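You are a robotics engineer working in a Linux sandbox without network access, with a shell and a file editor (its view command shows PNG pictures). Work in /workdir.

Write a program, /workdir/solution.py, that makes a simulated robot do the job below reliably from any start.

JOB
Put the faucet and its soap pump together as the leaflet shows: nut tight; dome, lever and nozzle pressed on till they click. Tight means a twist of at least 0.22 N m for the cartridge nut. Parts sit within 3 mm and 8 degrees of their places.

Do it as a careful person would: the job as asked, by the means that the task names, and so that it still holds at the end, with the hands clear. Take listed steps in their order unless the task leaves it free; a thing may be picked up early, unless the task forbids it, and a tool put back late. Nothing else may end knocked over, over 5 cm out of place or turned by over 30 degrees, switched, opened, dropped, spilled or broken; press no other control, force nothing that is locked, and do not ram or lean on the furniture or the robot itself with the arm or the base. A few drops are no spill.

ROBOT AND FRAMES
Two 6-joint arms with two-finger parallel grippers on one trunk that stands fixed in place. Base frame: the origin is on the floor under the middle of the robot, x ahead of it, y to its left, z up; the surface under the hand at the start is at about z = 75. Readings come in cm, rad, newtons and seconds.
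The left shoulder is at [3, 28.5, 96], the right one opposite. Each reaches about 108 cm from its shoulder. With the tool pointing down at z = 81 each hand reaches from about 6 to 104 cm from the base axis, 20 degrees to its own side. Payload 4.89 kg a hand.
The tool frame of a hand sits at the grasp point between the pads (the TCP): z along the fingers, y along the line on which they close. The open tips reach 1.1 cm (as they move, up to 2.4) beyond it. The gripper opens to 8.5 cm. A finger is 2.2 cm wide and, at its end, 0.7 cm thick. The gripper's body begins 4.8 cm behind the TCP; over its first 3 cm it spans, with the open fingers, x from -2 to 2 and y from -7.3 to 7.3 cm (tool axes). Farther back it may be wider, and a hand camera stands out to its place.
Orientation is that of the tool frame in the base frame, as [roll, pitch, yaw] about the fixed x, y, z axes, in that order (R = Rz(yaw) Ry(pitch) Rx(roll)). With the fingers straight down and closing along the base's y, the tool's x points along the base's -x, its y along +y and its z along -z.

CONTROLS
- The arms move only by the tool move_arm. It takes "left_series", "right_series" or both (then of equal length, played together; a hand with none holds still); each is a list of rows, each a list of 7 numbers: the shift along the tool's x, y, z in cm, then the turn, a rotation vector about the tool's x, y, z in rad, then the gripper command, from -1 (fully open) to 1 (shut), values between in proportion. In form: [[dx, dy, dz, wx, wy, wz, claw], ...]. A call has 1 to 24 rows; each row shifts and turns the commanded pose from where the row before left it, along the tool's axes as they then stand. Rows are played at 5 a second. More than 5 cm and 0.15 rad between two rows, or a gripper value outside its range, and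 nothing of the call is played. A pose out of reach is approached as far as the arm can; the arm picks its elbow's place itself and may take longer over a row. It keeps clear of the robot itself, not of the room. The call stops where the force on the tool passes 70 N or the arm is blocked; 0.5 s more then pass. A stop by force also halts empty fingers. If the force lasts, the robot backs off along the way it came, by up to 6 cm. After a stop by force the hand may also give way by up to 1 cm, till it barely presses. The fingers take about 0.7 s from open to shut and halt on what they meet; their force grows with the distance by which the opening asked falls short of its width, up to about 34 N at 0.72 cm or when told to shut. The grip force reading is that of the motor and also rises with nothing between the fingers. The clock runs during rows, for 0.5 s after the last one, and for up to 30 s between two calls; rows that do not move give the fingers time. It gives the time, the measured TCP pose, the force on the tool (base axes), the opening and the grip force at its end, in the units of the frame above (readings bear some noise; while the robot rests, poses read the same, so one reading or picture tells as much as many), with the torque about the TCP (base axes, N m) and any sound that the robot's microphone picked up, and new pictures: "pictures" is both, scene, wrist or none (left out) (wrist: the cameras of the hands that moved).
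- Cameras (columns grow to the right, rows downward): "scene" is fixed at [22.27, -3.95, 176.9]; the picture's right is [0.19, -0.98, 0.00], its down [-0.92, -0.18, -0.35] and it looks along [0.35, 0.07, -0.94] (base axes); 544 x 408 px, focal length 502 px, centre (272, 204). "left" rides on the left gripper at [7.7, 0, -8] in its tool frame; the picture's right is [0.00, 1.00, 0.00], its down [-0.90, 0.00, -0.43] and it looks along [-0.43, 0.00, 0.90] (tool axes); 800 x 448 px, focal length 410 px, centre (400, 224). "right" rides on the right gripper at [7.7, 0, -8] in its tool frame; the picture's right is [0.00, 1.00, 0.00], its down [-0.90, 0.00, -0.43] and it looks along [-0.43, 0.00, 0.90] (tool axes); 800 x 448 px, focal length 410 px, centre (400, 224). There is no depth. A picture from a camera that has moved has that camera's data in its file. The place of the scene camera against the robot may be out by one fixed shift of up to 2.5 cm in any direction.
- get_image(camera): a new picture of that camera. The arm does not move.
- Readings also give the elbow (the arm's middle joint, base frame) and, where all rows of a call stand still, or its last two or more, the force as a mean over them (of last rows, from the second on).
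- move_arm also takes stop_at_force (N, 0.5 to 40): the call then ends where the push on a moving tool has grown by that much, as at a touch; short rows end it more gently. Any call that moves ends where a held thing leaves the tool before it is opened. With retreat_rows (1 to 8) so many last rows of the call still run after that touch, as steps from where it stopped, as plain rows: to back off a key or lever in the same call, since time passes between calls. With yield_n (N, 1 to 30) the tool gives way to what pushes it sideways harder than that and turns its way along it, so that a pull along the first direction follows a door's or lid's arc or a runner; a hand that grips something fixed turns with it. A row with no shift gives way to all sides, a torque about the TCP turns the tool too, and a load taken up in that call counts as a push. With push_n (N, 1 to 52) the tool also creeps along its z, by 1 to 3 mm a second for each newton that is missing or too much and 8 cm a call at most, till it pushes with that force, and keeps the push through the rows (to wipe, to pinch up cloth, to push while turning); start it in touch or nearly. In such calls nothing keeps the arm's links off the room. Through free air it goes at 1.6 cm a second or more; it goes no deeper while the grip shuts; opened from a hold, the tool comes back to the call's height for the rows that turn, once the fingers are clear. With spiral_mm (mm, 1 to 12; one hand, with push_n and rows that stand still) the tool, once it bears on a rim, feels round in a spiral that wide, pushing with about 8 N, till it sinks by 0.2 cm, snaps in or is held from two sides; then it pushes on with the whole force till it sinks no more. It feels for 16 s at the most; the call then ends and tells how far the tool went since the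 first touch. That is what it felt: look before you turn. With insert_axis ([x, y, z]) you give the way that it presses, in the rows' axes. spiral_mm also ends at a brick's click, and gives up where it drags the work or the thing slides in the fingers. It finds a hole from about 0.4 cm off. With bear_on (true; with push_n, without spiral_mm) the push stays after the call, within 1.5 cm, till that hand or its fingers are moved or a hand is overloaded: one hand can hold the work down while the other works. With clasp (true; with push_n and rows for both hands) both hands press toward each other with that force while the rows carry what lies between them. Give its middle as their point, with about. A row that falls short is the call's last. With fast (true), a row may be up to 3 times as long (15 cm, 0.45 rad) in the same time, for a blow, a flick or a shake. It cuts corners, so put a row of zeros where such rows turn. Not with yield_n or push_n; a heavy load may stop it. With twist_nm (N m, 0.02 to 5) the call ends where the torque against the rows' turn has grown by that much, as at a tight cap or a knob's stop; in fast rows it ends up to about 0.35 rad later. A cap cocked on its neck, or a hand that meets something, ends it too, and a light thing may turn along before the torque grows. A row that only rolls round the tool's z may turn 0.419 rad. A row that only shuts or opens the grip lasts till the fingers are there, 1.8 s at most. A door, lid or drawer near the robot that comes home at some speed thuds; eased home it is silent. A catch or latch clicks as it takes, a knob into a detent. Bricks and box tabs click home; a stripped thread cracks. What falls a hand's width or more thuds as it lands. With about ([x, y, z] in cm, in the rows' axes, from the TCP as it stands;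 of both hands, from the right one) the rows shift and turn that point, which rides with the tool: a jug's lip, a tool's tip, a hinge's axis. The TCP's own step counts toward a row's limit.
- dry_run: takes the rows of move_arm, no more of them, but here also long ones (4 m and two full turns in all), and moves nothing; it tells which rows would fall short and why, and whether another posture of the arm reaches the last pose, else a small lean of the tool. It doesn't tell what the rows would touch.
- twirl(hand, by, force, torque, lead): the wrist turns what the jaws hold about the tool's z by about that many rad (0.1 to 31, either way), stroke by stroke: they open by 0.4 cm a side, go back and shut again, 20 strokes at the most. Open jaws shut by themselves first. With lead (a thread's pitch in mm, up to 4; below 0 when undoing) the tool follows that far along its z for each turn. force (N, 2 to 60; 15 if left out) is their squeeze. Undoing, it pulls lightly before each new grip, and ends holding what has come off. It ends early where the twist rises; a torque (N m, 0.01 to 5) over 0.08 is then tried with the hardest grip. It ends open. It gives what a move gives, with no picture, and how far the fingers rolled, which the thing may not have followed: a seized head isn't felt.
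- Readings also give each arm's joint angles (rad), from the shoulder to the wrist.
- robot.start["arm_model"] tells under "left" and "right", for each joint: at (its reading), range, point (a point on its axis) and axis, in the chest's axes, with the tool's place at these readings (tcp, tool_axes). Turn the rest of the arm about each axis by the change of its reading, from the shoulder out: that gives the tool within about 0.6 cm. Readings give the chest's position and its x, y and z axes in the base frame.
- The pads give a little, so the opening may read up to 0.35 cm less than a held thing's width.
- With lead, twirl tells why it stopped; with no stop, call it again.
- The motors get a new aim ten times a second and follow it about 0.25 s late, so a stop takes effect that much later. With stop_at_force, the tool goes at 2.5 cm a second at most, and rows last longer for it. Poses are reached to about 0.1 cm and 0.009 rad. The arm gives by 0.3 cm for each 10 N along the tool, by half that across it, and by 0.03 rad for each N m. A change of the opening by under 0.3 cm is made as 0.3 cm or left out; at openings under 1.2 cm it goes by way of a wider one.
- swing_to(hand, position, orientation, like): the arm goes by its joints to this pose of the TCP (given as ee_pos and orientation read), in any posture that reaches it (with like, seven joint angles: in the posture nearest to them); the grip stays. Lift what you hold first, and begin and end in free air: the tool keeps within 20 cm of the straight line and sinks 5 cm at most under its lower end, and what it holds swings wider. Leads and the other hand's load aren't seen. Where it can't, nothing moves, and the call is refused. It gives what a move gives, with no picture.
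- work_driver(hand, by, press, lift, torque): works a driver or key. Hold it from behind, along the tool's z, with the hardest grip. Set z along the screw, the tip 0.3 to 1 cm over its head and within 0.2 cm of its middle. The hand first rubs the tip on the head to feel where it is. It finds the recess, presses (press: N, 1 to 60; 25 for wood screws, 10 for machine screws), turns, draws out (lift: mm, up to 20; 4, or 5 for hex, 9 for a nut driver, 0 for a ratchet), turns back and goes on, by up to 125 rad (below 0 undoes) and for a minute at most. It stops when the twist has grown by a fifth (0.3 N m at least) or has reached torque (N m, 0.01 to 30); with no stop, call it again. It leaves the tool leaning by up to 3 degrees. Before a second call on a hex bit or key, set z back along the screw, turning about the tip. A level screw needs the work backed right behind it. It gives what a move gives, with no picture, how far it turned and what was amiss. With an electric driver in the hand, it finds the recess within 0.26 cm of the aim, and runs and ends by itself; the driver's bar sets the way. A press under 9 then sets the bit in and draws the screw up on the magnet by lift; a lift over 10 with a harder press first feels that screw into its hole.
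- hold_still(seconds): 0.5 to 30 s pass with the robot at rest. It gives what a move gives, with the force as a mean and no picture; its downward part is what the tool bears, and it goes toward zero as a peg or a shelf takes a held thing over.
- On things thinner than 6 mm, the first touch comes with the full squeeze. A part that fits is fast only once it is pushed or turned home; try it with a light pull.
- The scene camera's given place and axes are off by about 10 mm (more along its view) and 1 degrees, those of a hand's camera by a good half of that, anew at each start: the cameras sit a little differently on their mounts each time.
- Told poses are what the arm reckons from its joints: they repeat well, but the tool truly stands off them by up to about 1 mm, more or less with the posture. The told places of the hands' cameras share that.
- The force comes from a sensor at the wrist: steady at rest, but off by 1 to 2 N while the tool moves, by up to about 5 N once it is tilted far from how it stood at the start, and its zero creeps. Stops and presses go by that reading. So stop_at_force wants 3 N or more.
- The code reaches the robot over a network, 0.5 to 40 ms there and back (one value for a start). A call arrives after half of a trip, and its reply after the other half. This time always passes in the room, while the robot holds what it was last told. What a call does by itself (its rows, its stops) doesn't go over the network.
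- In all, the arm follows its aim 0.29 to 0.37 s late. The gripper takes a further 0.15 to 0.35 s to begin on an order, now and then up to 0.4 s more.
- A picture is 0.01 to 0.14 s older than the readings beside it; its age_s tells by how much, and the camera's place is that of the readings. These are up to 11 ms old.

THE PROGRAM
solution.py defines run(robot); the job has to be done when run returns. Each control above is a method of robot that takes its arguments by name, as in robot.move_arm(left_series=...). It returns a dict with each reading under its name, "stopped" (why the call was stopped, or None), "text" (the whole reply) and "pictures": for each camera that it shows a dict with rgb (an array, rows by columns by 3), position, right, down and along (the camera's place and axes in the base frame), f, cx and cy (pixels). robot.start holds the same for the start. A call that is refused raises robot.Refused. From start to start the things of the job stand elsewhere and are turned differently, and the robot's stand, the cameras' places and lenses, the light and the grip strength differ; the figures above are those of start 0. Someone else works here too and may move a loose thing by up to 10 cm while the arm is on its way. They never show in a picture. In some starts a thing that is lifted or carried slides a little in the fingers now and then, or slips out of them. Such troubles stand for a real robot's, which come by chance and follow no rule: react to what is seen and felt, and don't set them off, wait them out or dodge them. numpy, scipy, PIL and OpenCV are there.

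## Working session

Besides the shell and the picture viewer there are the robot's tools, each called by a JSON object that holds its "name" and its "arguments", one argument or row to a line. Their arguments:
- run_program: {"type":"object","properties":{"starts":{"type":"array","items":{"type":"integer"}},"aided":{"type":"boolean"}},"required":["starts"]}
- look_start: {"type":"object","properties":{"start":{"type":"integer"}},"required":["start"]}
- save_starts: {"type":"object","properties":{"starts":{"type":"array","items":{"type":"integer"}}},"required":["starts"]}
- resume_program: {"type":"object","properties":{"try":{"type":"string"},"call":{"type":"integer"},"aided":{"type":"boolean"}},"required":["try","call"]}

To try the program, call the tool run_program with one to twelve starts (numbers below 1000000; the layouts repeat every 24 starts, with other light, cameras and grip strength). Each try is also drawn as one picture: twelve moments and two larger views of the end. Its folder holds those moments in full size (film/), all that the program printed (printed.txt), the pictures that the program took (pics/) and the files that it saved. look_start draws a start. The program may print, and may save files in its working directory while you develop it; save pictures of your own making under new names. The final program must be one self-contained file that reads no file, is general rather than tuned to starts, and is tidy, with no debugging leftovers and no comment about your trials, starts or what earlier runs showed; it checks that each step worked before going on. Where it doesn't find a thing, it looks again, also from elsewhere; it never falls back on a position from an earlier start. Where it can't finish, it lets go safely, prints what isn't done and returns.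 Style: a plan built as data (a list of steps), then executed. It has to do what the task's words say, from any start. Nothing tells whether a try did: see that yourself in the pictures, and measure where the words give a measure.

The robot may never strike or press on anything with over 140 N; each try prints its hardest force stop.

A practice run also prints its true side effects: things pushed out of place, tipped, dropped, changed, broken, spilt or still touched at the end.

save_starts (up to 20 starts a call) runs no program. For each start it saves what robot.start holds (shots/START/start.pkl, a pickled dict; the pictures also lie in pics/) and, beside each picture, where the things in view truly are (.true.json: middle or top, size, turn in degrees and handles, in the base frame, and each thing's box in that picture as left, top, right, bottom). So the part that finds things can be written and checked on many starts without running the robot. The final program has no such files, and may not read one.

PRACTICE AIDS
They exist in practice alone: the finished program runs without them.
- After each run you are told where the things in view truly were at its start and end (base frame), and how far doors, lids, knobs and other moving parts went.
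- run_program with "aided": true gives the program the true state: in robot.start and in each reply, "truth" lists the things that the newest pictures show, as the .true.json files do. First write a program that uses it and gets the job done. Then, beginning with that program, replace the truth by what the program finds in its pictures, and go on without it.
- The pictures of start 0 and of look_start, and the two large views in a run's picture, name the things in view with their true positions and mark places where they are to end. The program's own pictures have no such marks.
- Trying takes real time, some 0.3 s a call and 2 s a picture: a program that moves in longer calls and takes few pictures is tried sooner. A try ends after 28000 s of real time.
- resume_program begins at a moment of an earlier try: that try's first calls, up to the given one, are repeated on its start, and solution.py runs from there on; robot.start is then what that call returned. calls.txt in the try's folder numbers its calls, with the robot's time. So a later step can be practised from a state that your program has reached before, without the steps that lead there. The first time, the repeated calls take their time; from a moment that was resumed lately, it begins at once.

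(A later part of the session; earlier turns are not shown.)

```bash
cd /workdir && cat dev/p2_models.py && cat dev/p9_plan.py && cat dev/x_hide.py && cat dev/ed.py && grep -n "\.fixed\|\.others(" dev/p*.py
```

```text
# -------------------------------------------------------------------------------------- models
# Each part has its origin under the middle of its round body, z up as assembled and x to the front.

BRASS, BLUE, PLAIN, WOOD, BENCH = range(5)
DECK_TOP = TABLE + 7.0
PUMP_SEAT = 11.0
SPOUT_SEAT = shift(z=1.62)
NOZZLE_SEAT = shift(0, PUMP_SEAT, 2.65)
FULL_OPENING = 8.53


def disc(radius, z, x=0.0, y=0.0):
    return Round(z - 0.01, z, radius, frame=shift(x, y), rims="h")


DECK = Shape([Block((-5.42, 5.42), (-6.45, 14.87), (-2.55, 0), tint=PLAIN),
              Round(0, 0.58, 2.89, tint=PLAIN),
              Round(0.58, 4.6, 1.95, rims="", tint=BRASS),
              Round(4.6, 8.2, 1.95, bore=1.6, rims="h", tint=BRASS),
              Round(0, 1.18, 1.98, bore=1.0, frame=shift(y=PUMP_SEAT), tint=PLAIN)], step=0.35)
DECK_UNDERSIDE = Shape([Block((-5, 5), (-6.0, -3.9), (-7, -2.5)), Block((-1, 1), (-8.1, -6.0), (-7, -6.6)),
                        Block((-5, 5), (12.4, 14.5), (-7, -2.5)), Block((-1, 1), (14.5, 16.6), (-7, -6.6)),
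                        Round(-7, -2.5, 1.5)], step=1.0)
RING = Shape([Round(0, 0.8, 2.57, bore=2.07, tint=PLAIN)])
SPOUT_PATH = [(2.2, 0, 1.72), (14.3, 0, 6.8), (15.2, 0, 6.85), (15.8, 0, 6.3), (16.0, 0, 5.3), (16.0, 0, 3.6)]
SPOUT = Shape([Round(0, 4.5, 2.57, bore=2.1, tint=PLAIN)] + pipe(SPOUT_PATH, 0.97, PLAIN), step=0.3)
CARTRIDGE = Shape([Round(0, 3.6, 1.47, tint=BLUE), Round(3.6, 4.95, 1.1, tint=BLUE),
                   Block((-0.48, 0.48), (-0.48, 0.48), (4.95, 6.48), tint=BRASS),
                   Block((1.3, 1.83), (-0.27, 0.27), (0.8, 3.1), tint=PLAIN)], step=0.15)
NUT = Shape([Round(0, 1.45, 2.42, bore=2.05, rims="l", tint=BRASS),
             Round(1.45, 1.8, 2.42, bore=1.15, rims="h", tint=BRASS)])
DOME = Shape([Round(0, 1.83, 2.84, bore=2.5, tint=PLAIN), Round(1.83, 2.35, 2.84, 2.6, bore=2.0, rims="", tint=PLAIN),
              Round(2.35, 2.7, 2.6, 1.95, bore=1.17, rims="", tint=PLAIN)], marks=[disc(1.17, 2.7)])
LEVER = Shape([Round(0, 1.55, 1.87, tint=PLAIN), Round(1.55, 2.37, 1.9, rims="h", tint=PLAIN),
               Round(2.37, 2.7, 1.9, 1.6, rims="h", tint=PLAIN),
               Block((1.5, 8.15), (-0.65, 0.65), (-0.25, 0.15), frame=shift(z=2.05) @ turn(Y, -0.21), tint=PLAIN)],
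              marks=[disc(0.25, 2.7, 0.6, 0.4), disc(0.25, 2.7, 0.6, -0.4)], step=0.2)
PUMP = Shape([Round(0, 3.0, 0.7, tint=PLAIN), Round(3.0, 4.36, 1.3, tint=PLAIN), Round(4.36, 5.84, 0.45, tint=PLAIN)],
             step=0.15)
NOZZLE = Shape([Round(0, 1.4, 1.23, tint=PLAIN), Round(1.4, 2.25, 1.27, rims="", tint=PLAIN),
                Round(2.25, 2.4, 1.27, 1.11, rims="h", tint=PLAIN)]
               + pipe([(1.1, 0, 1.85), (5.05, 0, 1.85), (5.6, 0, 1.25)], 0.26, PLAIN), step=0.15)
SPOUT_REST = Shape([Block((-11, 11), (-4, 4), (0, 1.2), tint=WOOD),
                    Round(1.2, 3.2, 1.87, frame=shift(-7.05), tint=WOOD),
                    Block((7.6, 10.15), (-1.38, 1.38), (1.2, 4.9), tint=WOOD)], step=0.5)
PUMP_BLOCK = Shape([Block((-2.5, 2.5), (-2.5, 2.5), (0, 2), tint=WOOD)], marks=[disc(0.85, 2.01)], step=0.35)
LEAFLET = Shape([Block((-0.4, 0), (-21, 21), (0, 30.4), frame=turn(Y, -0.52), tint=PLAIN)], step=1.0)
LEAFLET_FOOT = Shape([Block((-0.4, 0), (-21, 21), (0, 6), frame=turn(Y, -0.52), tint=PLAIN)], step=1.0)
LEAFLET_STAND = Shape([Block((-3.5, 0), (-21, 21), (0, 30.4), frame=turn(Y, -0.52)),
                       Block((-19.3, -6.5), (-21, 21), (0, 11)), Block((-18, -12.5), (-21, 21), (11, 22))], step=1.5)


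def tip_reach(opening):
    """How far the fingertips stand beyond the TCP."""
    return np.sqrt(5.75 ** 2 - (opening / 2 - 0.55) ** 2) - 3.3


def finger_solids(opening):
    inner, tip = opening / 2, tip_reach(opening)
    return [Block((-half, half), (side * inner, side * (inner + thick)), (tip - back, tip - front))
            for side in (-1, 1)
            for half, thick, back, front in ((1.1, 0.75, 3.8, 0), (0.8, 1.45, 4, 0.9), (1.5, 2.7, 6.2, 3.8))]


@functools.lru_cache(maxsize=None)
def fingers(opening):
    return Shape(finger_solids(opening), step=2.0)


@functools.lru_cache(maxsize=None)
def hand_skin(opening):
    """Points on the outside of the gripper, its camera and its mount, in the tool frame."""
    span = max(6.4, opening / 2 + 3)
    body = [Block((-2, 2), (-span, span), (-9.7, -4.8)), Round(-19, -9.5, 3.9),
            Block((-4.9, -2), (-1.7, 1.7), (-11.5, -7.6)), Block((4, 9.4), (-2.2, 2.2), (-12, -7.3))]
    return np.vstack([solid.skin(0.75) for solid in finger_solids(opening)] + [solid.skin(1.6) for solid in body])


@dataclass(frozen=True, eq=False)
class Grip:
    """A stretch of a part, along the z axis of the frame, that the pads may close on."""
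    frame: np.ndarray
    width: float
    reach: float            # how far the fingertips go beyond the frame's origin
    sides: int = 0          # how many flats it has, one facing the frame's y axis; 0 if it is round


@dataclass(frozen=True, eq=False)
class Kind:
    """A kind of loose thing. It is fitted by its first grip; the others serve to move and right it."""
    name: str
    shape: Shape
    keyed: bool = False     # whether it has a front
    grips: tuple = ()
    slant: float = 0.53     # how far the fingers may slant against its axis while it is fitted
    sag: float = 0.0        # how far it may slide down between the pads and still be held
    rests: tuple = (shift(z=TABLE),)
    slack: tuple = (0.5, 0.5, 0.08, 0.01, 0.01, 0.2)


SPOUT_RESTS = (*(shift(z=TABLE + z) @ turn(Y, dip) for dip, z in ((0, 1.2), (0.18, 0.45), (0.26, 0.66), (0.33, 2.0))),
               *(shift(z=TABLE + 2.5) @ turn(Y, 0.085) @ turn(X, roll) for roll in (np.pi / 2, -np.pi / 2)))
TUBE = shift(*SPOUT_PATH[0]) @ turn(Y, 1.173)
HANDLE = shift(z=2.0) @ turn(Y, np.pi / 2 - 0.21)

spout_rest = Kind("spout rest", SPOUT_REST, keyed=True)
pump_block = Kind("pump block", PUMP_BLOCK, keyed=True)
spout = Kind("spout", SPOUT, True,
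             (Grip(shift(z=2.9), 5.15, 1.6, 12),
              *(Grip(TUBE @ shift(z=along), 1.95, 0.8) for along in (3.8, 6.5, 9.5))),
             sag=2.5, rests=SPOUT_RESTS, slack=(0.7, 0.7, 0.5, 0.1, 0.1, 0.1))
nut = Kind("cartridge nut", NUT, False, (Grip(shift(z=0.9), 4.85, 0.58),), slant=0.1)
cartridge = Kind("cartridge", CARTRIDGE, True,
                 (Grip(shift(z=4.3), 2.2, 0.45), Grip(shift(z=2.4), 2.95, 0.6), Grip(shift(z=4.65), 2.2, 0.3)),
                 slant=0.3)
ring = Kind("bearing ring", RING, False, (Grip(shift(z=0.4), 5.15, 0.26),))
dome = Kind("dome", DOME, False, (Grip(shift(z=1.1), 5.7, 0.7),))
lever = Kind("lever", LEVER, True, (Grip(shift(z=1.3), 3.8, 0.8), Grip(HANDLE @ shift(z=3.9), 1.3, 0.5, 2),
                                    Grip(HANDLE @ shift(z=3.9) @ turn(Z, np.pi / 2), 0.4, 0.5, 2)))
pump = Kind("soap pump", PUMP, False, (Grip(shift(z=3.7), 2.6, 0.45),), slant=1.06)
nozzle = Kind("nozzle", NOZZLE, True,
              (Grip(shift(z=1.2), 2.55, 0.8), Grip(shift(2.9, 0, 1.85) @ turn(Y, np.pi / 2), 0.52, 0.45)))
LOOSE = (spout_rest, pump_block, spout, nut, cartridge, ring, ring, dome, lever, pump, nozzle)


@functools.lru_cache(maxsize=None)
def ways_to_lie(kind, leaning=False):
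    """The directions of a part that may point down after a fall: on a bare surface, or propped on something."""
    ways = []
    for down in (-Z, Z, *all_directions(300)):
        down = down if leaning else kind.shape.settled(down)
        if not kind.keyed:
            down = np.array([norm(down[:2]), 0, -abs(down[2]) if kind is ring else down[2]])
        if all(angle_between(down, way) > (0.3 if kind.keyed else 0.15) for way in ways):
            ways.append(down)
    return ways


# ----------------------------------------------------------------------------------------- plan

@dataclass(frozen=True, eq=False)
class Step:
    title: str
    action: Callable
    kind: Kind = None
    seat: np.ndarray = None     # where the part ends, in the deck's frame
    mouth: float = 0.0          # its height over the deck where its close fit begins
    clear: float = 0.0          # its height over the deck where it passes over all that is in place
    rest: float = 0.25          # how far above its seat it may come to bear
    depth: float = -0.3         # how far above its seat the hand stops if it does not bear
    straddle: float = 0.0       # the opening with which the fingertips press on its top
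    slant: float = 0.0          # how far they slant for that, to keep the palm off the body


PLAN = [
    Step("find the deck and the parts", Fitter.survey),
    Step("lower bearing ring over the body", Fitter.slide_in, ring, shift(z=0.8), 8.2, 8.2,
         rest=3.0, depth=0.95, straddle=4.5, slant=0.75),
    Step("make room for the spout", Fitter.make_room, spout, SPOUT_SEAT),
    Step("spout over the body", Fitter.slide_in, spout, SPOUT_SEAT, 8.2, 8.2),
    Step("upper bearing ring over the body", Fitter.slide_in, ring, shift(z=6.3), 8.2, 8.2, straddle=4.5),
    Step("cartridge into the body, key in the slot", Fitter.slide_in, cartridge, shift(z=4.9), 8.2, 8.2),
    Step("cartridge nut screwed tight", Fitter.screw_on, nut, shift(z=7.05), 8.4, 11.4, rest=0.85),
    Step("dome pressed on", Fitter.snap_on, dome, shift(z=7.05), 8.85, 11.4, rest=0.7, straddle=2.6),
    Step("lever pressed on", Fitter.snap_on, lever, shift(z=10.03), 11.4, 11.4, rest=0.7),
    Step("soap pump into its flange", Fitter.slide_in, pump, shift(0, PUMP_SEAT, -1.8), 1.2, 1.2),
    Step("nozzle pressed on", Fitter.snap_on, nozzle, NOZZLE_SEAT, 4.05, 4.05, rest=0.7),
    Step("nozzle facing front", Fitter.turn_to_front, nozzle, NOZZLE_SEAT),
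    Step("spout facing front", Fitter.turn_to_front, spout, SPOUT_SEAT),
]


def run(robot):
    fitter = Fitter(robot)
    for index, step in enumerate(PLAN):
        try:
            fitter.carry_out(step)
        except Trouble as trouble:
            print(f"Stopped because {trouble}. Not done: {'; '.join(left.title for left in PLAN[index:])}.")
            break
    else:
        print("The faucet and its soap pump are assembled.")
    with contextlib.suppress(Trouble):
        fitter.empty_hands()
    for arm in fitter.arms:
        with contextlib.suppress(Trouble):
            fitter.park(arm)

# ---- test harness: after the survey, one part is pushed under the deck and the belief is put back
_survey=Scout.survey
def _hide(s,step):
    _survey(s,step)
    b=s.bench; deck=b.deck.pose
    n=int(abs(s.arms[0].robot.start['right_ee_pos'][0])*100)
    kind,x,y=[(nut,2.5,7),(nozzle,3,6),(lever,3,6.5),(dome,3.5,7),(ring,4.3,4),(ring,2.5,8)][n%6]
    for y in (y,y-1.5,y+1):
        thing=b.of_kind(kind)[0]; was=Thing(thing.shape,thing.pose,thing.score)
        for other in list(b.loose):
            local=carry(inverse(deck),other.skin)
            if other is not thing and b.loose[other].grips and np.any((local[:,0]>5)&(local[:,0]<24)&(abs(local[:,1]-y)<6)):
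                s.set_aside(other,b.loose[other],[Thing(LEAFLET_FOOT,deck@shift(k,y,-7)) for k in (8,14,20,26)])
        front=[deck@shift(12,y,-7)@turn(Z,a)@shift(*-kind.shape.middle[:2]) for a in ((0.5,-0.5,2.6,-2.6) if kind.keyed else SPINS[::2])]
        g=s.planner.choose([thing],kind,any_of(*front))
        if not g: continue
        s.fetch(g); s.set_down(g); thing=b.of_kind(kind)[-1]
        goal=deck@shift(x-carry(inverse(deck),thing.middle)[0])@inverse(deck)@thing.pose
        g=s.planner.choose([thing],kind,any_of(goal),low=True)
        if not g: break
        s.grip(g); arm=g.arm
        short=arm.feel(shift(*(goal[:3,3]-g.thing.pose[:3,3])*[1,1,0])@shift(z=0.05)@arm.pose)
        s.let_go(arm); b.update(g.thing,was); s.park(arm)
        print('hidden',kind.name,'at',x,y,'short',round(short,1)); _say('HIDDEN',kind.name,x,y,short); return
    print('not hidden',kind.name)
PLAN[0]=Step('survey and hide',_hide)
def sub(f,a,b):
    f='/workdir/dev/'+f; s=open(f).read(); assert s.count(a)==1,(f,a,s.count(a)); open(f,'w').write(s.replace(a,b))
def between(f,start,end,b):
    """replaces from the start marker up to (not including) the end marker"""
    f='/workdir/dev/'+f; s=open(f).read(); assert s.count(start)==1,(f,start,s.count(start)); i=s.index(start); j=len(s) if end is None else s.index(end,i+1); open(f,'w').write(s[:i]+b+s[j:])
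dev/p5_bench.py:53:        return [other for other in (*self.fixed, *self.loose) if other is not thing]
dev/p5_bench.py:57:        return [other for other in self.others(thing)
dev/p5_bench.py:107:        atlas = Atlas(views, low, high, self.fixed)
dev/p5_bench.py:116:        atlas = Atlas(views, low, high, self.fixed)
dev/p5_bench.py:128:                and not overlaps(thing, self.others()))
dev/p5_bench.py:192:        atlas = Atlas(views, *self.area(), self.fixed, rim=0)
dev/p5_bench.py:197:        points = carry(inverse(self.deck.pose), np.vstack([points, *(thing.skin for thing in self.fixed)]))
dev/p5_bench.py:203:        bare = self.bareness(grid, views, self.others())
dev/p5_bench.py:205:        known = cKDTree(np.vstack([thing.skin[:, :2] for thing in self.others()]))
dev/p6_planner.py:110:        gaps += [thing.distance(points) for thing in self.bench.others()
dev/p6_planner.py:121:                and min(gap(hand, self.bench.others()), self.clutter_gap(hand)) > 2)
dev/p6_planner.py:148:        arm, best, others = grasp.arm, (bar, None), self.bench.others(grasp.thing)
dev/p6_planner.py:164:                    + self.hand_cost(tool, opening, self.bench.others(thing)) + 0.02 * pose_gap(arm.pose, tool))
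dev/p6_planner.py:170:        others, skin = self.bench.others(thing), thing.skin
dev/p6_planner.py:184:        others, hand = self.bench.others(grasp.thing), hand_at(grasp.thing.pose @ grasp.hold, grasp.grip.width)
dev/p6_planner.py:207:            crowd = self.hand_cost(tool, opening, self.bench.others(thing)) + self.hidden_cost(thing, tool)
dev/p6_planner.py:222:        taken = cKDTree(np.vstack([other.skin[:, :2] for other in (*bench.others(thing), *keep_clear)]
dev/p6_planner.py:254:        tops = np.vstack([self.bench.clutter.data, *(thing.skin for thing in self.bench.others())])
dev/p8_fitter.py:171:        if grasp and grasp.arm.claw > 0.99 and grasp.thing not in self.bench.others():
```

```bash
cd /workdir && cat dev/p6_planner.py
```

```text
# ------------------------------------------------------------------------------------- planning

APPROACH = 7.0
SPINS = np.arange(-12, 12) * np.pi / 12
STEEPEST = 1.0          # how far the fingers may slant from the vertical
NEARLY_LEVEL = 1.25     # and how far to get under the deck


@dataclass(eq=False)
class Grasp:
    """One way to take a thing and to bring it to a goal."""
    arm: Arm
    thing: Thing
    kind: Kind
    grip: Grip
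    hold: np.ndarray        # the tool's pose in the thing's frame
    opening: float
    goals: Callable         # for a hold and its width, the pairs of cost and pose that would do, cheapest first
    fitting: bool           # whether the goals are the thing's place in the assembly
    cost: float
    goal: np.ndarray = None
    slide: np.ndarray = None


def any_of(*poses):
    """Goals that are equally good, however the thing is held."""
    return lambda hold, width: [(0.0, pose) for pose in poses]


def cheapest(*options):
    return min(options, key=lambda option: option[0])


def crowding(clearance):
    return 3 * np.exp(min((0.2 - clearance) / 0.25, 6))


def hand_at(tool, opening):
    return carry(tool, hand_skin(round(opening, 1)))


def above_table(tool, opening):
    """The tool pose raised as far as it takes to keep the hand off the table."""
    return shift(z=max(0, TABLE + 0.12 - hand_at(tool, opening)[:, 2].min())) @ tool


def fits_around(shape, hold, grip, opening):
    """Whether the hand gets round the shape and its pads close on nothing but the grip."""
    skin = carry(inverse(hold), shape.skin)
    return (fingers(round(grip.width, 1)).distance(skin).min() > -0.12
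            and fingers(round(opening, 1)).distance(skin).min() > 0.15
            and shape.distance(hand_at(hold, opening)).min() > 0.15)


def holds(thing, kind, fitting, low):
    """The ways to put the pads on the thing, each with the cost of being awkward; low ones get under the deck."""
    pitches = np.r_[SPINS, SPINS + np.pi / 24] if low else SPINS[abs(SPINS) < (kind.slant if fitting else 4)]
    for rank, grip in enumerate(kind.grips[:1] if fitting else kind.grips):
        frame = thing.pose @ grip.frame
        spins = SPINS[::24 // grip.sides] if grip.sides else SPINS + heading(frame[2]) * (norm(frame[2, :2]) > 0.3)
        reaches = (grip.reach, -0.05 * grip.width) if low else (grip.reach,)
        for spin, pitch, reach in itertools.product(spins, pitches, reaches):
            tool = frame @ turn(Z, spin) @ DOWN @ turn(Y, pitch) @ shift(z=reach - tip_reach(grip.width))
            slant = lean(tool @ DOWN)
            if not (0.4 < slant < NEARLY_LEVEL if low else slant < STEEPEST):
                continue
            raised = above_table(tool, grip.width)
            rise, hold = raised[2, 3] - tool[2, 3], inverse(thing.pose) @ raised
            cost = 1.5 * slant + 6 * max(0, slant - 0.8) + 3 * rise + 0.5 * rank + 8 * (grip.reach - reach)
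            if fitting:
                cost += 4 * abs(pitch) + kind.keyed * 1.2 * (1 - hold[0, 0])
            for spare, narrow in ((1.4, 0), (0.7, 1.5)):
                if (rise < (1.0 if low else min(grip.reach + 0.05, 0.7))
                        and above_table(raised, grip.width + spare)[2, 3] < raised[2, 3] + 0.1):
                    yield cost + narrow, grip, hold, grip.width + spare


def attitude_to_set_down(kind, hold, opening):
    """The cost and pose of the best way to let a part go on the table so that it ends as upright as may be."""
    shape, axis, hand = kind.shape, hold[:3, 2], hand_at(hold, opening)
    best = 25.0, shape.lying(axis, TABLE + max(0, (hand @ axis).max() - (shape.skin @ axis).max() + 0.1))
    for rest in ways_to_lie(kind):
        if not kind.keyed:
            rest = carry(turn(Z, heading(axis)), rest)
        toward = rotvec(turn_onto(rest, axis))
        for tip in np.arange(0, min(norm(toward), 0.85) + 1e-6, 0.14):
            down, beyond = (carry(turn(toward / (norm(toward) + 1e-9), angle), rest) for angle in (tip, tip + 0.15))
            if tip and angle_between(shape.settled(beyond), rest) > 0.3:
                break
            slant, fall = angle_between(down, axis), max(0, (hand @ down).max() - (shape.skin @ down).max() + 0.1)
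            if slant < STEEPEST and fall < 0.6:
                cost = 5 * angle_between(rest, -Z) + 3 * tip + 1.5 * slant + 6 * max(0, slant - 0.8) + 3 * fall
                best = cheapest(best, (cost, shape.lying(down, TABLE + fall)))
    return best


class Planner:
    def __init__(self, bench, arms):
        self.bench, self.arms = bench, arms
        self.tried = []         # the tool poses of earlier grasps; a new try differs from them

    def arm_clearance(self, arm, tool):
        """How far the arm's links stay from everything, the other arm included."""
        points, radii = arm.links(tool)
        parked, parked_radii = self.arms[arm is self.arms[0]].links_at_home
        gaps = [points[:, 2] - TABLE, self.bench.clutter.query(points, distance_upper_bound=10)[0],
                (norm(points[:, None] - parked) - parked_radii).min(1) - 3]
        gaps += [thing.distance(points) for thing in self.bench.others()
                 if norm(points - thing.middle).min() < thing.shape.reach + 10]
        return (np.min(gaps, axis=0) - radii).min()

    def clutter_gap(self, points):
        low = points[points[:, 2] < TABLE + 14]
        return self.bench.clutter.query(low, distance_upper_bound=3.4)[0].min(initial=3.4) - 0.4

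    def is_free(self, arm, tool):
        hand = hand_at(tool, arm.opening)
        return (arm.reaches(tool) and self.arm_clearance(arm, tool) > 2
                and min(gap(hand, self.bench.others()), self.clutter_gap(hand)) > 2)

    def hand_cost(self, tool, opening, others):
        """How crowded it is for the hand at the pose and on its way down to there."""
        poses = [tool @ shift(z=-back) for back in (0, 2.5, 5, APPROACH)]
        poses += [shift(z=rise) @ poses[-1] for rise in ((5, 10) if lean(tool @ DOWN) > STEEPEST else (5,))]
        points = np.vstack([hand_at(pose, opening) for pose in poses])
        return crowding(gap(points, others, 2)) + min(crowding(self.clutter_gap(points)), 8)

    def reach_cost(self, arm, tool):
        poses = tool, tool @ shift(z=-APPROACH)
        if not all(map(arm.reaches, poses)):
            return np.inf
        roll = abs(arm.roll(tool))
        return (crowding(min(self.arm_clearance(arm, pose) for pose in poses) - 1.5) + 2 * arm.turns_over_for(tool)
                + 0.1 * roll + 2 * max(0, roll - 2.5) + 0.02 * norm(tool[:2, 3] - arm.base[:2]))

    def hidden_cost(self, thing, tool):
        """How much of the thing is hidden from the hand's camera on the way in."""
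        skin, cost = thin(thing.skin, 30), 0.0
        for back, weight in ((APPROACH, 3), (0, 1.5)):
            eye = (tool @ shift(z=-back) @ CAMERA_MOUNT)[:3, 3]
            cost += weight * np.mean(np.any([other.hides(skin, eye) for other in self.bench.around(thing)], axis=0))
        return cost

    def place(self, grasp, start, bar):
        """The cost and pose of the grasp's best goal below the bar, for a tool that comes from start."""
        arm, best, others = grasp.arm, (bar, None), self.bench.others(grasp.thing)
        for cost, goal in itertools.islice(grasp.goals(grasp.hold, grasp.grip.width), 150):
            if cost + 1.5 >= best[0]:
                break
            tool = goal @ grasp.hold
            cost += self.reach_cost(arm, tool) + 0.2 * abs(arm.roll(tool) - arm.roll(start))
            if cost < best[0]:
                cost += self.hand_cost(tool @ shift(z=-1.0), grasp.grip.width + 0.8, others)
                best = cheapest(best, (cost, goal))
        return best

    def hand_over(self, thing, spot, hand, opening):
        """The arm and the tool pose that come down best on the thing; hand is the tool's pose over the spot."""
        def cost(way):
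            arm, tool = way
            return (self.reach_cost(arm, tool) + self.hidden_cost(thing, tool)
                    + self.hand_cost(tool, opening, self.bench.others(thing)) + 0.02 * pose_gap(arm.pose, tool))

        return min(itertools.product(self.arms, [spot @ turn(Z, spin) @ hand for spin in SPINS]), key=cost)

    def exits(self, thing):
        """The sideways shifts after which the thing lifts clear, as (cost, shift, way), cheapest first."""
        others, skin = self.bench.others(thing), thing.skin
        snug = min(gap(skin, others, 1), 0.25)
        found = []
        for length, angle in [(0, 0), *itertools.product((0.7, 1.5, 2.5, 4, 6, 8.5), SPINS[::2])]:
            if found and 0.4 * length > found[0][0] + 1:
                break
            slide = length * turn(Z, angle)[:3, 0]
            way = [slide * share + 0.3 * Z for share in (0.3, 0.6, 1) if length] + [slide + z * Z for z in range(1, 14)]
            clearance = gap(np.vstack([skin + offset for offset in way]), others, 2) + 0.25 - snug
            found = sorted([*found, (0.4 * length + crowding(clearance), slide, way)], key=lambda option: option[0])
        return found

    def way_out(self, grasp, exits):
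        """The cost and the sideways shift of the best exit for hand and thing together."""
        others, hand = self.bench.others(grasp.thing), hand_at(grasp.thing.pose @ grasp.hold, grasp.grip.width)
        best = np.inf, np.zeros(3)
        for cost, slide, way in exits:
            if cost >= best[0]:
                break
            cost += crowding(gap(np.vstack([hand + offset for offset in way[::2]]), others, 2) + 0.3)
            best = cheapest(best, (cost, slide))
        return best

    def choose(self, things, kind, goals, fitting=False, lifting=True, low=False):
        """The cheapest way to take one of the things and bring it to one of the goals, or None."""
        best, bar = None, 60
        exits = {thing: self.exits(thing) if lifting else [(0, np.zeros(3), [np.zeros(3)])] for thing in things}
        options = [(cost + exits[thing][0][0], *option, thing)
                   for thing in things for cost, *option in holds(thing, kind, fitting, low)]
        for least, grip, hold, opening, thing in sorted(options, key=lambda option: option[0]):
            tool = thing.pose @ hold
            if least + 2.5 >= bar or not fits_around(thing.shape, hold, grip, opening):
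                continue
            goal_cost = next(iter(goals(hold, grip.width)), (np.inf,))[0] + 1.5
            reach = {arm: least + self.reach_cost(arm, tool) for arm in self.arms if least + goal_cost + 1 < bar}
            if min(reach.values(), default=np.inf) + goal_cost >= bar:
                continue
            crowd = self.hand_cost(tool, opening, self.bench.others(thing)) + self.hidden_cost(thing, tool)
            crowd += 1.5 * sum(pose_gap(tool, earlier) < 6 for earlier in self.tried)
            for arm in self.arms:
                grasp = Grasp(arm, thing, kind, grip, hold, opening, goals, fitting, reach[arm] + crowd)
                cost, grasp.goal = self.place(grasp, tool, bar - grasp.cost)
                if grasp.goal is not None:
                    extra, grasp.slide = self.way_out(grasp, exits[thing])
                    grasp.cost += cost + extra - exits[thing][0][0]
                    if grasp.cost < bar:
                        best, bar = grasp, grasp.cost
        return best

    def resting_places(self, thing, kind, keep_clear=()):
        """Goals on the bare bench, near the thing, away from the edges and with room for the hand all round."""
        bench = self.bench
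        taken = cKDTree(np.vstack([other.skin[:, :2] for other in (*bench.others(thing), *keep_clear)]
                                  + [bench.clutter.data[:, :2]]))
        spots = bench.ground()[::6, ::6].reshape(-1, 3)
        rooms, insets = taken.query(spots[:, :2])[0], bench.inset(spots)
        costs = (0.06 * norm(spots - thing.middle) + 0.5 * np.maximum(0, min(kind.shape.reach + 5, 11) - rooms)
                 + 0.25 * np.maximum(0, 13 - insets))
        ranked = [(costs[i], spots[i, :2]) for i in np.argsort(costs) if rooms[i] > 4.5 and insets[i] > 7][:40]

        def goals(hold, width):
            cost, attitude = attitude_to_set_down(kind, hold, width)
            attitude = shift(*-carry(attitude, kind.shape.middle)[:2]) @ attitude
            for (extra, spot), yaw in itertools.product(ranked, SPINS[::2]):
                goal = shift(*spot) @ turn(Z, yaw) @ attitude
                skin = carry(goal, thin(kind.shape.skin, 40))
                if taken.query(skin[:, :2])[0].min() > 2.5 and bench.inset(skin).min() > 4:
                    yield cost + extra, goal
        return goals

    def way_aside(self, thing, kind, keep_clear):
        """The cheapest way to lay a part down elsewhere; one that is under the deck is drawn out as it lies."""
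        if not self.bench.shelters(thing.middle):
            return self.choose([thing], kind, self.resting_places(thing, kind, keep_clear))
        deck = self.bench.deck.pose
        depth = carry(inverse(deck), thing.middle)[0]
        outside = (deck @ shift(x - depth, y) @ inverse(deck) @ thing.pose for x in (-11, 11) for y in (0, -5, 5))
        return self.choose([thing], kind, any_of(*outside), low=True)

    def terrain(self, margin):
        """A function that tells by how much some points have to rise to pass over everything."""
        def cells(points):
            return tuple(np.clip(np.rint(2 * points[:, :2] + (0, 200)).astype(int), 0, (279, 399)).T)

        tops = np.vstack([self.bench.clutter.data, *(thing.skin for thing in self.bench.others())])
        heights = np.full((280, 400), TABLE, np.float32)
        np.maximum.at(heights, cells(tops), tops[:, 2])
        heights = cv2.dilate(heights, cv2.getStructuringElement(cv2.MORPH_ELLIPSE, (2 * round(2 * margin) + 1,) * 2))
        return lambda points: (heights[cells(points)] + margin - points[:, 2]).max()

    def route(self, arm, goal, step):
        """Waypoints to the goal that pass over everything; a part is carried as low as that allows."""
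        lack = self.terrain(1.5 if arm.load else 3.0)
        body = hand_skin(round(max(arm.opening, (1 - arm.claw) * FULL_OPENING / 2), 1))
        poses = [arm.pose, *arm.way(goal, step=step)]
        heights = np.array([pose[2, 3] for pose in poses])
        if arm.load:
            body = np.vstack([body, arm.load.skin, arm.load.skin + arm.load_sag * Z])
            heights[1:-1] = heights.min()

        def at(pose, height):
            return arm.reined(shift(z=height - pose[2, 3]) @ pose)

        def passing_height(pose, height):
            while height < 128:
                short = lack(carry(at(pose, height), body))
                if short < 0.05 and self.arm_clearance(arm, at(pose, height)) > 1:
                    return height
                height += short if short >= 0.05 else 1.0
            raise Trouble(f"there is no clear way for the {arm.name} arm")

        for spread in (3, 1):
            heights = ndimage.maximum_filter1d(list(map(passing_height, poses, heights)), spread)
            heights = np.minimum(np.maximum.accumulate(heights), np.maximum.accumulate(heights[::-1])[::-1])
        return [*map(at, poses, heights), goal]
```

```bash
cd /workdir && sed -n 1,140p dev/p8_fitter.py
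```

```text
# ------------------------------------------------------------------------------------- handling

LIFT = 3.0              # high enough that a part which slips falls free of the fingers


class Handler(Scout):
    """Takes, carries and lets go of parts."""

    def __init__(self, robot):
        super().__init__(robot)
        self.grasp = None       # the grasp under way
        self.spot = None        # where the work was last

    def sight(self, grasp):
        """Brings the open hand before the thing and makes sure of where it lies."""
        arm, kind, known, bench = grasp.arm, grasp.kind, grasp.thing, self.bench
        if arm.opening < grasp.opening - 3:
            arm.set_opening(grasp.opening)
        arm.claw = claw_for(grasp.opening)
        view = self.look_from(arm, known.pose @ grasp.hold @ shift(z=-APPROACH))
        screens = bench.around(known)
        seen = fit(known, [view], kind.slack, (8, 6, 5, *FINE), screens)
        if kind is cartridge:
            turned = fit(turned_to_key(seen, [view], screens), [view], kind.slack, (6, 5, *FINE), screens)
            seen = turned if turned.score > seen.score + 0.05 else seen
        if seen.score < SEEN or norm(seen.middle - known.middle) > 2:
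            raise Trouble(f"the {kind.name} is not where it was")
        bench.update(known, seen)
        grasp.thing = seen
        if bench.forget_vanished([view]) or pose_gap(known.pose, seen.pose) > 2:
            self.grasp, self.spot = None, seen.middle
            raise Trouble(f"the {kind.name} or something near it lies differently than it seemed")

    def grip(self, grasp):
        """Closes the hand on the thing."""
        self.grasp = grasp
        self.planner.tried.append(grasp.thing.pose @ grasp.hold)
        self.sight(grasp)
        arm, name, thing = grasp.arm, grasp.kind.name, grasp.thing
        tool = above_table(thing.pose @ grasp.hold, grasp.grip.width)
        arm.follow(tool @ shift(z=0.5 - APPROACH))
        if arm.feel(tool @ shift(z=-1.5)) or arm.feel(tool) > 0.35:
            raise Trouble(f"the fingers met something on their way to the {name}")
        view, screens = arm.look(), self.bench.around(thing)
        if view.share_of(thing, screens) > 0.25:
            seen = fit(thing, [view], grasp.kind.slack, (12, 10, 8, 6, 5, *FINE), screens)
            if seen.score < 0.25 or norm((seen.middle - thing.middle)[:2]) > 0.6:
                raise Trouble(f"the {name} is no longer between the fingers")
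        arm.set_opening(0)
        if not max(0.15, grasp.grip.width - 0.6) < arm.opening < grasp.grip.width + 0.9:
            raise Trouble(f"the fingers missed the {name}")

    def take_in_place(self, thing, kind, goal, fitting=True):
        """Grips a thing on the deck, to turn it there."""
        grasp = self.planner.choose([thing], kind, any_of(goal), fitting, lifting=False)
        if grasp is None:
            raise Trouble(f"there is no way to get at the {kind.name}")
        self.grip(grasp)
        return grasp

    def fetch(self, grasp):
        """Takes the thing and lifts it clear."""
        self.grip(grasp)
        arm, thing = grasp.arm, grasp.thing
        self.bench.forget(thing)
        arm.load = Thing(thing.shape, inverse(arm.pose) @ thing.pose)
        arm.load_width, arm.load_sag = arm.opening, grasp.kind.sag * (grasp.grip is grasp.kind.grips[0])
        offsets = 0.1 * grasp.slide + 0.3 * Z, grasp.slide + 0.3 * Z, grasp.slide + LIFT * Z
        arm.follow(*(shift(*offset) @ arm.pose for offset in offsets), step=0.8)

    @staticmethod
    def measure_load(grasp, view):
        """The held part as the view shows it; it may have slid or turned between the pads."""
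        def fitted(pose, widths):
            return fit(Thing(grasp.kind.shape, pose), [view], [0.4, 0.15, 0.4, 0.02, 0.12, 0.12], widths, axes=pads)

        pads = view.tool @ shift(z=tip_reach(grasp.arm.opening) - 0.4)
        known = view.tool @ grasp.arm.load.pose
        held = fitted(known, (12, 10, 8, 6, 5, *FINE))
        if held.score < 0.8 or pose_gap(held.pose, known) > 0.25:
            changes = [shift(x, 0, z) for x in (0, -0.7, 0.7) for z in (0, 0.7, 1.4, 2.1, -0.7)]
            changes += [shift(z=z) @ turn(Y, pitch) @ turn(Z, spin)
                        for pitch in np.arange(-7, 8) * 0.15 for z in (0, 0.7)
                        for spin in ((0, -0.25, 0.25) if grasp.kind.keyed and not z else (0,))]
            rough = sorted((fitted(pads @ change @ inverse(pads) @ known, (20, 15, 11, 8, 5, 3)) for change in changes),
                           key=lambda thing: -thing.score)
            other = best_of(fitted(thing.pose, (8, 6, 5, *FINE)) for thing in rough[:4])
            if other.score > held.score + 0.06:
                held = other
        return held

    def line_up(self, grasp, height, exactly=True):
        """Brings the held part to a height above a goal; returns the tool's pose for the part at that goal."""
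        arm, bench = grasp.arm, self.bench
        for _ in range(4):
            if grasp.goal is None or pose_gap(grasp.hold, inverse(arm.load.pose)) > 0.7:
                grasp.hold = inverse(arm.load.pose)
                grasp.goal = self.planner.place(grasp, arm.pose, 25 if exactly else 100)[1]
            if grasp.goal is None:
                raise Trouble(f"the {grasp.kind.name} cannot be put down as it is held")
            aimed = grasp.goal @ inverse(arm.load.pose)
            view = self.look_from(arm, shift(z=height + arm.load_sag) @ aimed)
            held = self.measure_load(grasp, view)
            if held.score > SEEN:
                arm.load = Thing(held.shape, inverse(view.tool) @ held.pose)
            elif exactly:
                raise Trouble(f"the {grasp.kind.name} could not be made out in the hand")
            deck = fit(bench.deck, [view], [0.2, 0.2, 0.05, 0.002, 0.002, 0.005], (5, *FINE), [held, *bench.fitted])
            drift = deck.pose @ inverse(bench.deck.pose) if exactly and deck.score > 0.45 else np.eye(4)
            seated = drift @ grasp.goal @ inverse(arm.load.pose)
            if pose_gap(aimed, grasp.goal @ inverse(arm.load.pose)) < (0.7 if exactly else 1.5):
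                arm.follow(shift(z=height) @ seated)
                return seated
        raise Trouble(f"the {grasp.kind.name} does not keep still in the hand")

    def let_go(self, arm):
        arm.release()
        arm.back_off(APPROACH)
        self.grasp, self.spot = None, arm.pose[:3, 3]

    def set_down(self, grasp):
        """Lays the held part on the bench and sees how it comes to rest."""
        arm, kind = grasp.arm, grasp.kind
        arm.feel(shift(z=-0.4) @ self.line_up(grasp, LIFT, exactly=False), force=3.5)
        left = Thing(kind.shape, arm.pose @ arm.load.pose)
        self.let_go(arm)
        thing = self.examine(kind, left.middle, [left.pose])
        if thing.score < SEEN:
            raise Trouble(f"the {kind.name} is not where it was put down")
        self.bench.loose[thing] = kind

    def set_aside(self, thing, kind, keep_clear):
        grasp = self.planner.way_aside(thing, kind, keep_clear)
        if grasp:
            self.fetch(grasp)
            self.set_down(grasp)

    def put_away(self, grasp):
```

```bash
cd /workdir && sed -n 140,452p dev/p8_fitter.py
```

```text
    def put_away(self, grasp):
        """Brings the held part to a free place on the bench, unless it sticks where it is."""
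        arm = grasp.arm
        if not arm.feel(shift(z=2) @ arm.pose, force=10):
            held = Thing(grasp.kind.shape, arm.pose @ arm.load.pose)
            grasp.goals, grasp.goal = self.planner.resting_places(held, grasp.kind), None
            self.set_down(grasp)

    def regain(self, grasp):
        """Sees whether a part that has slipped still hangs between the fingers, and how."""
        arm = grasp.arm
        arm.set_opening(0)
        if arm.opening > 0.25:
            arm.load, arm.load_width = Thing(grasp.kind.shape, inverse(grasp.hold)), arm.opening
            held = self.measure_load(grasp, arm.look())
            arm.load = Thing(held.shape, inverse(arm.pose) @ held.pose) if held.score > SEEN else None

    def draw_back(self, arm):
        """Frees the hand; what is still between the fingers is first lowered till it bears."""
        arm.load = None
        if arm.claw > 0.99:
            arm.set_opening(0)
            if arm.opening > 0.25:
                arm.feel(shift(z=TABLE + 0.2 - hand_at(arm.pose, arm.opening)[:, 2].min()) @ arm.pose, force=4)
                arm.release()
        if not self.planner.is_free(arm, arm.pose):
            arm.back_off(5)

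    def empty_hands(self):
        """Ends the grasp under way, whatever has become of it."""
        grasp = self.grasp
        if grasp and grasp.arm.claw > 0.99 and grasp.thing not in self.bench.others():
            with contextlib.suppress(Trouble):
                if not grasp.arm.load:
                    self.regain(grasp)
                if grasp.arm.load:
                    self.put_away(grasp)
        if self.grasp:
            self.grasp = None
            self.bench.forget(grasp.thing)
            self.draw_back(grasp.arm)


# ----------------------------------------------------------------------------------- assembling

ATTEMPTS = 12
TIGHT = 0.33            # N m
SNAP = 24, 38           # N


class Fitter(Handler):
    """Carries out the steps of the plan and checks each one."""

    def __init__(self, robot):
        super().__init__(robot)
        self.clicks_before = 0

    def seat(self, step):
        return self.bench.deck.pose @ step.seat

    def goals(self, step):
        return any_of(*(self.seat(step) @ turn(Z, spin) for spin in ([0] if step.kind.keyed else SPINS[::2])))

    def hints(self, step):
        """Where the step's part may have come to rest on its way into its place."""
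        heights = (0, 0.6, 1.5, 2.5, 4, 6.5)
        spins = np.arange(-5, 6) * 0.12 if step.kind in (spout, nozzle) else ()
        return ([shift(z=z) @ self.seat(step) for z in heights if z < step.mouth - step.seat[2, 3] + 0.7]
                + [self.seat(step) @ turn(Z, spin) for spin in spins if spin])

    def sits(self, thing, step, above=0.35):
        """Whether the thing is seen square in the step's place, at most so far above it."""
        error = inverse(self.seat(step)) @ thing.pose
        turned = step.kind in (lever, nozzle) and abs(heading(error[:3, 0])) > 0.14
        return (thing.score > SEEN and norm(error[:2, 3]) < 0.35 and -0.35 < error[2, 3] < above
                and lean(error) < 0.09 and not turned)

    def parts_for(self, step):
        """The loose parts of the step's kind; the whole bench is searched if none is known."""
        for enough in (LIKELY, SEEN):
            if not self.bench.of_kind(step.kind):
                self.look_everywhere({step.kind: self.hints(step)}, enough)
        if not self.bench.of_kind(step.kind):
            raise Lost(f"the {step.kind.name} was not found")
        return self.bench.of_kind(step.kind)

    def in_place(self, step, above):
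        """The step's part if it already lies in its place."""
        return next((thing for thing in self.parts_for(step) if self.sits(thing, step, above)), None)

    def best_way(self, planner, step, detour):
        """The grasp that fits the step's part, or one that lays it down better if that is worth the detour."""
        things = self.bench.of_kind(step.kind)
        best = planner.choose(things, step.kind, self.goals(step), fitting=True)
        for thing in things:
            if best is None or best.cost > 10 + detour:
                aside = planner.way_aside(thing, step.kind, [Thing(SPOUT, self.bench.deck.pose @ SPOUT_SEAT)])
                if aside and (best is None or aside.cost + detour < best.cost):
                    best = aside
        return best

    def swing_spout_aside(self, step, bar):
        """Swivels the fitted spout if that opens a way to the step's part below the bar."""
        seat = self.bench.deck.pose @ SPOUT_SEAT
        for thing in self.bench.fitted_as(spout):
            best = bar, None
            for goal in (seat @ turn(Z, spin) for spin in (0, -1.2, 1.2)):
                grasp = self.best_way(Planner(self.bench.supposing(thing, Thing(SPOUT, goal)), self.arms), step, 2)
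                best = cheapest(best, (grasp.cost, goal) if grasp else best)
            if best[1] is not None:
                self.swivel(thing, spout, best[1])
                return True
        return False

    def take_for(self, step):
        """Takes the step's part by its fitting grip; one that lies badly is first laid down better."""
        for detour in (2, 10, 20, 30, 40):
            self.spot = self.parts_for(step)[0].middle
            grasp = self.best_way(self.planner, step, detour)
            if (not grasp or grasp.cost > 20) and self.swing_spout_aside(step, grasp.cost - 6 if grasp else np.inf):
                continue
            if not grasp:
                break
            self.fetch(grasp)
            if grasp.fitting:
                return grasp
            self.set_down(grasp)
        self.bench.forget(self.bench.of_kind(step.kind)[0])
        raise Trouble(f"there is no way to take the {step.kind.name}")

    def insert(self, step):
        """Brings the step's part and lowers it into its fit till it bears."""
        grasp = self.take_for(step)
        arm = grasp.arm
        mouth, hover = (height - step.seat[2, 3] for height in (step.mouth, step.clear + 1.2))
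        for _ in range(2):
            seated = self.line_up(grasp, hover)
            end = seated[2, 3]
            if not arm.feel(shift(z=mouth + 0.35) @ seated):
                arm.feel(shift(z=step.depth) @ seated)
            if arm.height > end + step.rest:
                arm.press(9, spiral_mm=3)
            if step.rest < arm.height - end < mouth - 0.3:
                arm.feel(arm.at_height(end + step.depth))
            if arm.height <= end + step.rest:
                return grasp
            if arm.feel(arm.at_height(end + hover), force=12):
                break
        raise Trouble(f"the {step.kind.name} does not go into its place")

    def inspect(self, arm, step):
        """The step's part in its place, as the hand's camera sees it; it is noted as loose there."""
        bench, view, nominal = self.bench, arm.look(), Thing(step.kind.shape, self.seat(step))
        for thing in bench.of_kind(step.kind):
            if overlaps(thing, [nominal]) or norm(thing.middle - nominal.middle) < 1.5:
                bench.forget(thing)
        seated, raised = (fit(Thing(nominal.shape, shift(z=z) @ nominal.pose), [view], [0.2, 0.2, 0.3, 0.04, 0.04, 0.1],
                              (8, 6, *FINE), bench.around(nominal)) for z in (0, 0.6))
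        thing = bench.judged(raised if raised.score > seated.score + 0.06 else seated, [view], bench.around(nominal))
        if thing.score > SEEN:
            bench.loose[thing] = step.kind
        return thing

    def leave(self, arm, step):
        self.let_go(arm)
        return self.inspect(arm, step)

    def verify(self, thing, step):
        """The step's part, looked at from several sides if one look has not shown it in its place."""
        if not self.sits(thing, step):
            self.bench.forget(thing)
            thing = self.examine(step.kind, thing.middle, self.hints(step))
            if thing.score < SEEN:
                raise Trouble(f"the {step.kind.name} is not seen in its place")
            self.bench.loose[thing] = step.kind
        return thing

    def accept(self, thing, step):
        self.bench.forget(thing)
        twist = heading((inverse(self.seat(step)) @ thing.pose)[:3, 0])
        self.bench.fitted.append(Thing(thing.shape, self.seat(step) @ turn(Z, twist), thing.score))

    def clicked(self):
        return sum(arm.clicks for arm in self.arms) > self.clicks_before

    def press_on_top(self, thing, step, *forces):
        """Presses a part into its place with the fingertips, which cannot slide as the pads may."""
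        opening = step.straddle
        top = self.seat(step) @ shift(z=thing.shape.skin[:, 2].max())
        hand = DOWN @ turn(Y, step.slant) @ shift(1.1 * np.sign(step.slant), 0, -tip_reach(opening))
        arm, tool = self.planner.hand_over(thing, top, hand, opening)
        arm.set_opening(opening)
        self.move(arm, shift(z=step.mouth - step.seat[2, 3] + 1.2) @ tool)
        arm.feel(shift(z=-0.3) @ tool)
        for force in forces:
            if not self.clicked():
                arm.press(force)
        self.bench.forget(thing)
        arm.back_off(APPROACH)
        return self.inspect(arm, step)

    def stuck(self, step):
        """The step's part if it hangs short of its place where the fingertips can push it on."""
        for thing in self.bench.of_kind(step.kind):
            x, y, z = (inverse(self.seat(step)) @ thing.pose)[:3, 3]
            if step.straddle and np.hypot(x, y) < 0.5 and 0.35 <= z < step.mouth - step.seat[2, 3]:
                return thing
        return None

    def slide_in(self, step):
        thing = self.in_place(step, 0.35) or self.stuck(step) or self.leave(self.insert(step).arm, step)
        if thing is self.stuck(step):
            thing = self.press_on_top(thing, step, 10)
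        thing = self.verify(thing, step)
        if not self.sits(thing, step):
            raise Trouble(f"the {step.kind.name} does not sit right")
        self.accept(thing, step)

    def screw_on(self, step):
        thing = self.in_place(step, step.rest + 0.1) or self.leave(self.insert(step).arm, step)
        if not self.sits(thing, step, step.rest + 0.1):
            raise Trouble(f"the {step.kind.name} does not sit square on the thread")
        thing.pose = shift(*self.seat(step)[:2, 3], thing.pose[2, 3])
        arm = self.take_in_place(thing, step.kind, thing.pose).arm
        tight = any(arm.twirl(25.0, TIGHT) for _ in range(3))
        thing = self.verify(self.leave(arm, step), step)
        if tight and not self.sits(thing, step):
            self.take_in_place(thing, step.kind, thing.pose).arm.twirl(-8.0, 3 * TIGHT)
        if not (tight and self.sits(thing, step)):
            raise Trouble(f"the {step.kind.name} did not screw down tight")
        self.accept(thing, step)

    def snap_on(self, step):
        thing = self.in_place(step, step.rest + 0.2)
        if thing and not self.clicked():
            thing = self.press_on_top(thing, step, *SNAP)
        if not self.clicked():
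            arm = self.insert(step).arm
            if not self.clicked():
                arm.press(22)
            thing = self.leave(arm, step)
        if not self.clicked() and self.sits(thing, step, step.rest + 0.2):
            thing = self.press_on_top(thing, step, *SNAP)
        if not (thing and self.clicked()):
            raise Trouble(f"the {step.kind.name} did not click into its place")
        self.accept(thing, step)

    def swivel(self, thing, kind, goal):
        """Turns a fitted part about its axis."""
        grasp = self.take_in_place(thing, kind, goal, fitting=False)
        twist, hand = heading((inverse(goal) @ grasp.thing.pose)[:3, 0]), inverse(goal) @ grasp.arm.pose
        grasp.arm.follow(*(goal @ turn(Z, -share * twist) @ hand for share in np.linspace(1 / 16, 1, 16)))
        self.bench.update(grasp.thing, Thing(thing.shape, goal))
        self.let_go(grasp.arm)

    def turn_to_front(self, step):
        """Looks at a fitted part that swivels and, if need be, turns it to the front."""
        bench, seat = self.bench, self.seat(step)
        for tolerance in (0.18, 0.24, 0.3):
            known, = bench.fitted_as(step.kind)
            thing = bench.swivelled(known, self.close_views(known.middle))
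            if thing.score < SEEN:
                raise Trouble(f"the {step.kind.name} is not seen in its place")
            bench.update(known, thing)
            if abs(heading((inverse(seat) @ thing.pose)[:3, 0])) * max(thing.shape.middle[0], 2.6) < tolerance:
                return
            self.swivel(thing, step.kind, seat)
        raise Trouble(f"the {step.kind.name} does not turn to the front")

    def make_room(self, step):
        """Moves away the parts that the fitted spout would bar."""
        bench, barrier = self.bench, Thing(SPOUT, self.seat(step))
        to_come = {later.kind: later for later in PLAN[PLAN.index(step):] if later.kind is not spout}
        for thing, kind in list(bench.loose.items()):
            if kind not in to_come or cKDTree(barrier.skin[:, :2]).query(thing.pose[:2, 3])[0] > 11:
                continue
            cover = next(iter(bench.of_kind(spout)), None)
            later = Planner(bench.supposing(cover, barrier), self.arms)
            then = later.choose([thing], kind, self.goals(to_come[kind]), fitting=True)
            bar = min(then.cost - 1, 30) if then else 30
            if bar < 7:
                continue
            places = self.planner.resting_places(thing, kind, [barrier])
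            now = self.planner.choose([thing], kind, places)
            if cover and (not now or now.cost > 12):
                freed = Planner(bench.supposing(cover), self.arms).choose([thing], kind, places)
                if freed and freed.cost + 2 < min(bar, now.cost if now else bar):
                    self.set_aside(cover, spout, [barrier, thing])
                    now = freed
            if now and now.cost < bar:
                self.set_aside(thing, kind, [barrier])

    def recover(self, step):
        """Frees the hands and looks afresh at where the work was."""
        hints = {step.kind: self.hints(step)} if step.mouth else {}
        worked = self.grasp
        self.empty_hands()
        if worked:
            hints.setdefault(worked.kind, []).append(worked.thing.pose)
            self.spot = worked.arm.pose[:3, 3]
        if self.spot is not None:
            self.look_around(self.spot, hints)

    def carry_out(self, step):
        self.clicks_before = sum(arm.clicks for arm in self.arms)
        for attempt in range(1, ATTEMPTS + 1):
            try:
                if attempt > 1:
                    self.recover(step)
                return step.action(self, step)
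            except Trouble as trouble:
                if attempt == ATTEMPTS or isinstance(trouble, Lost):
                    raise
```

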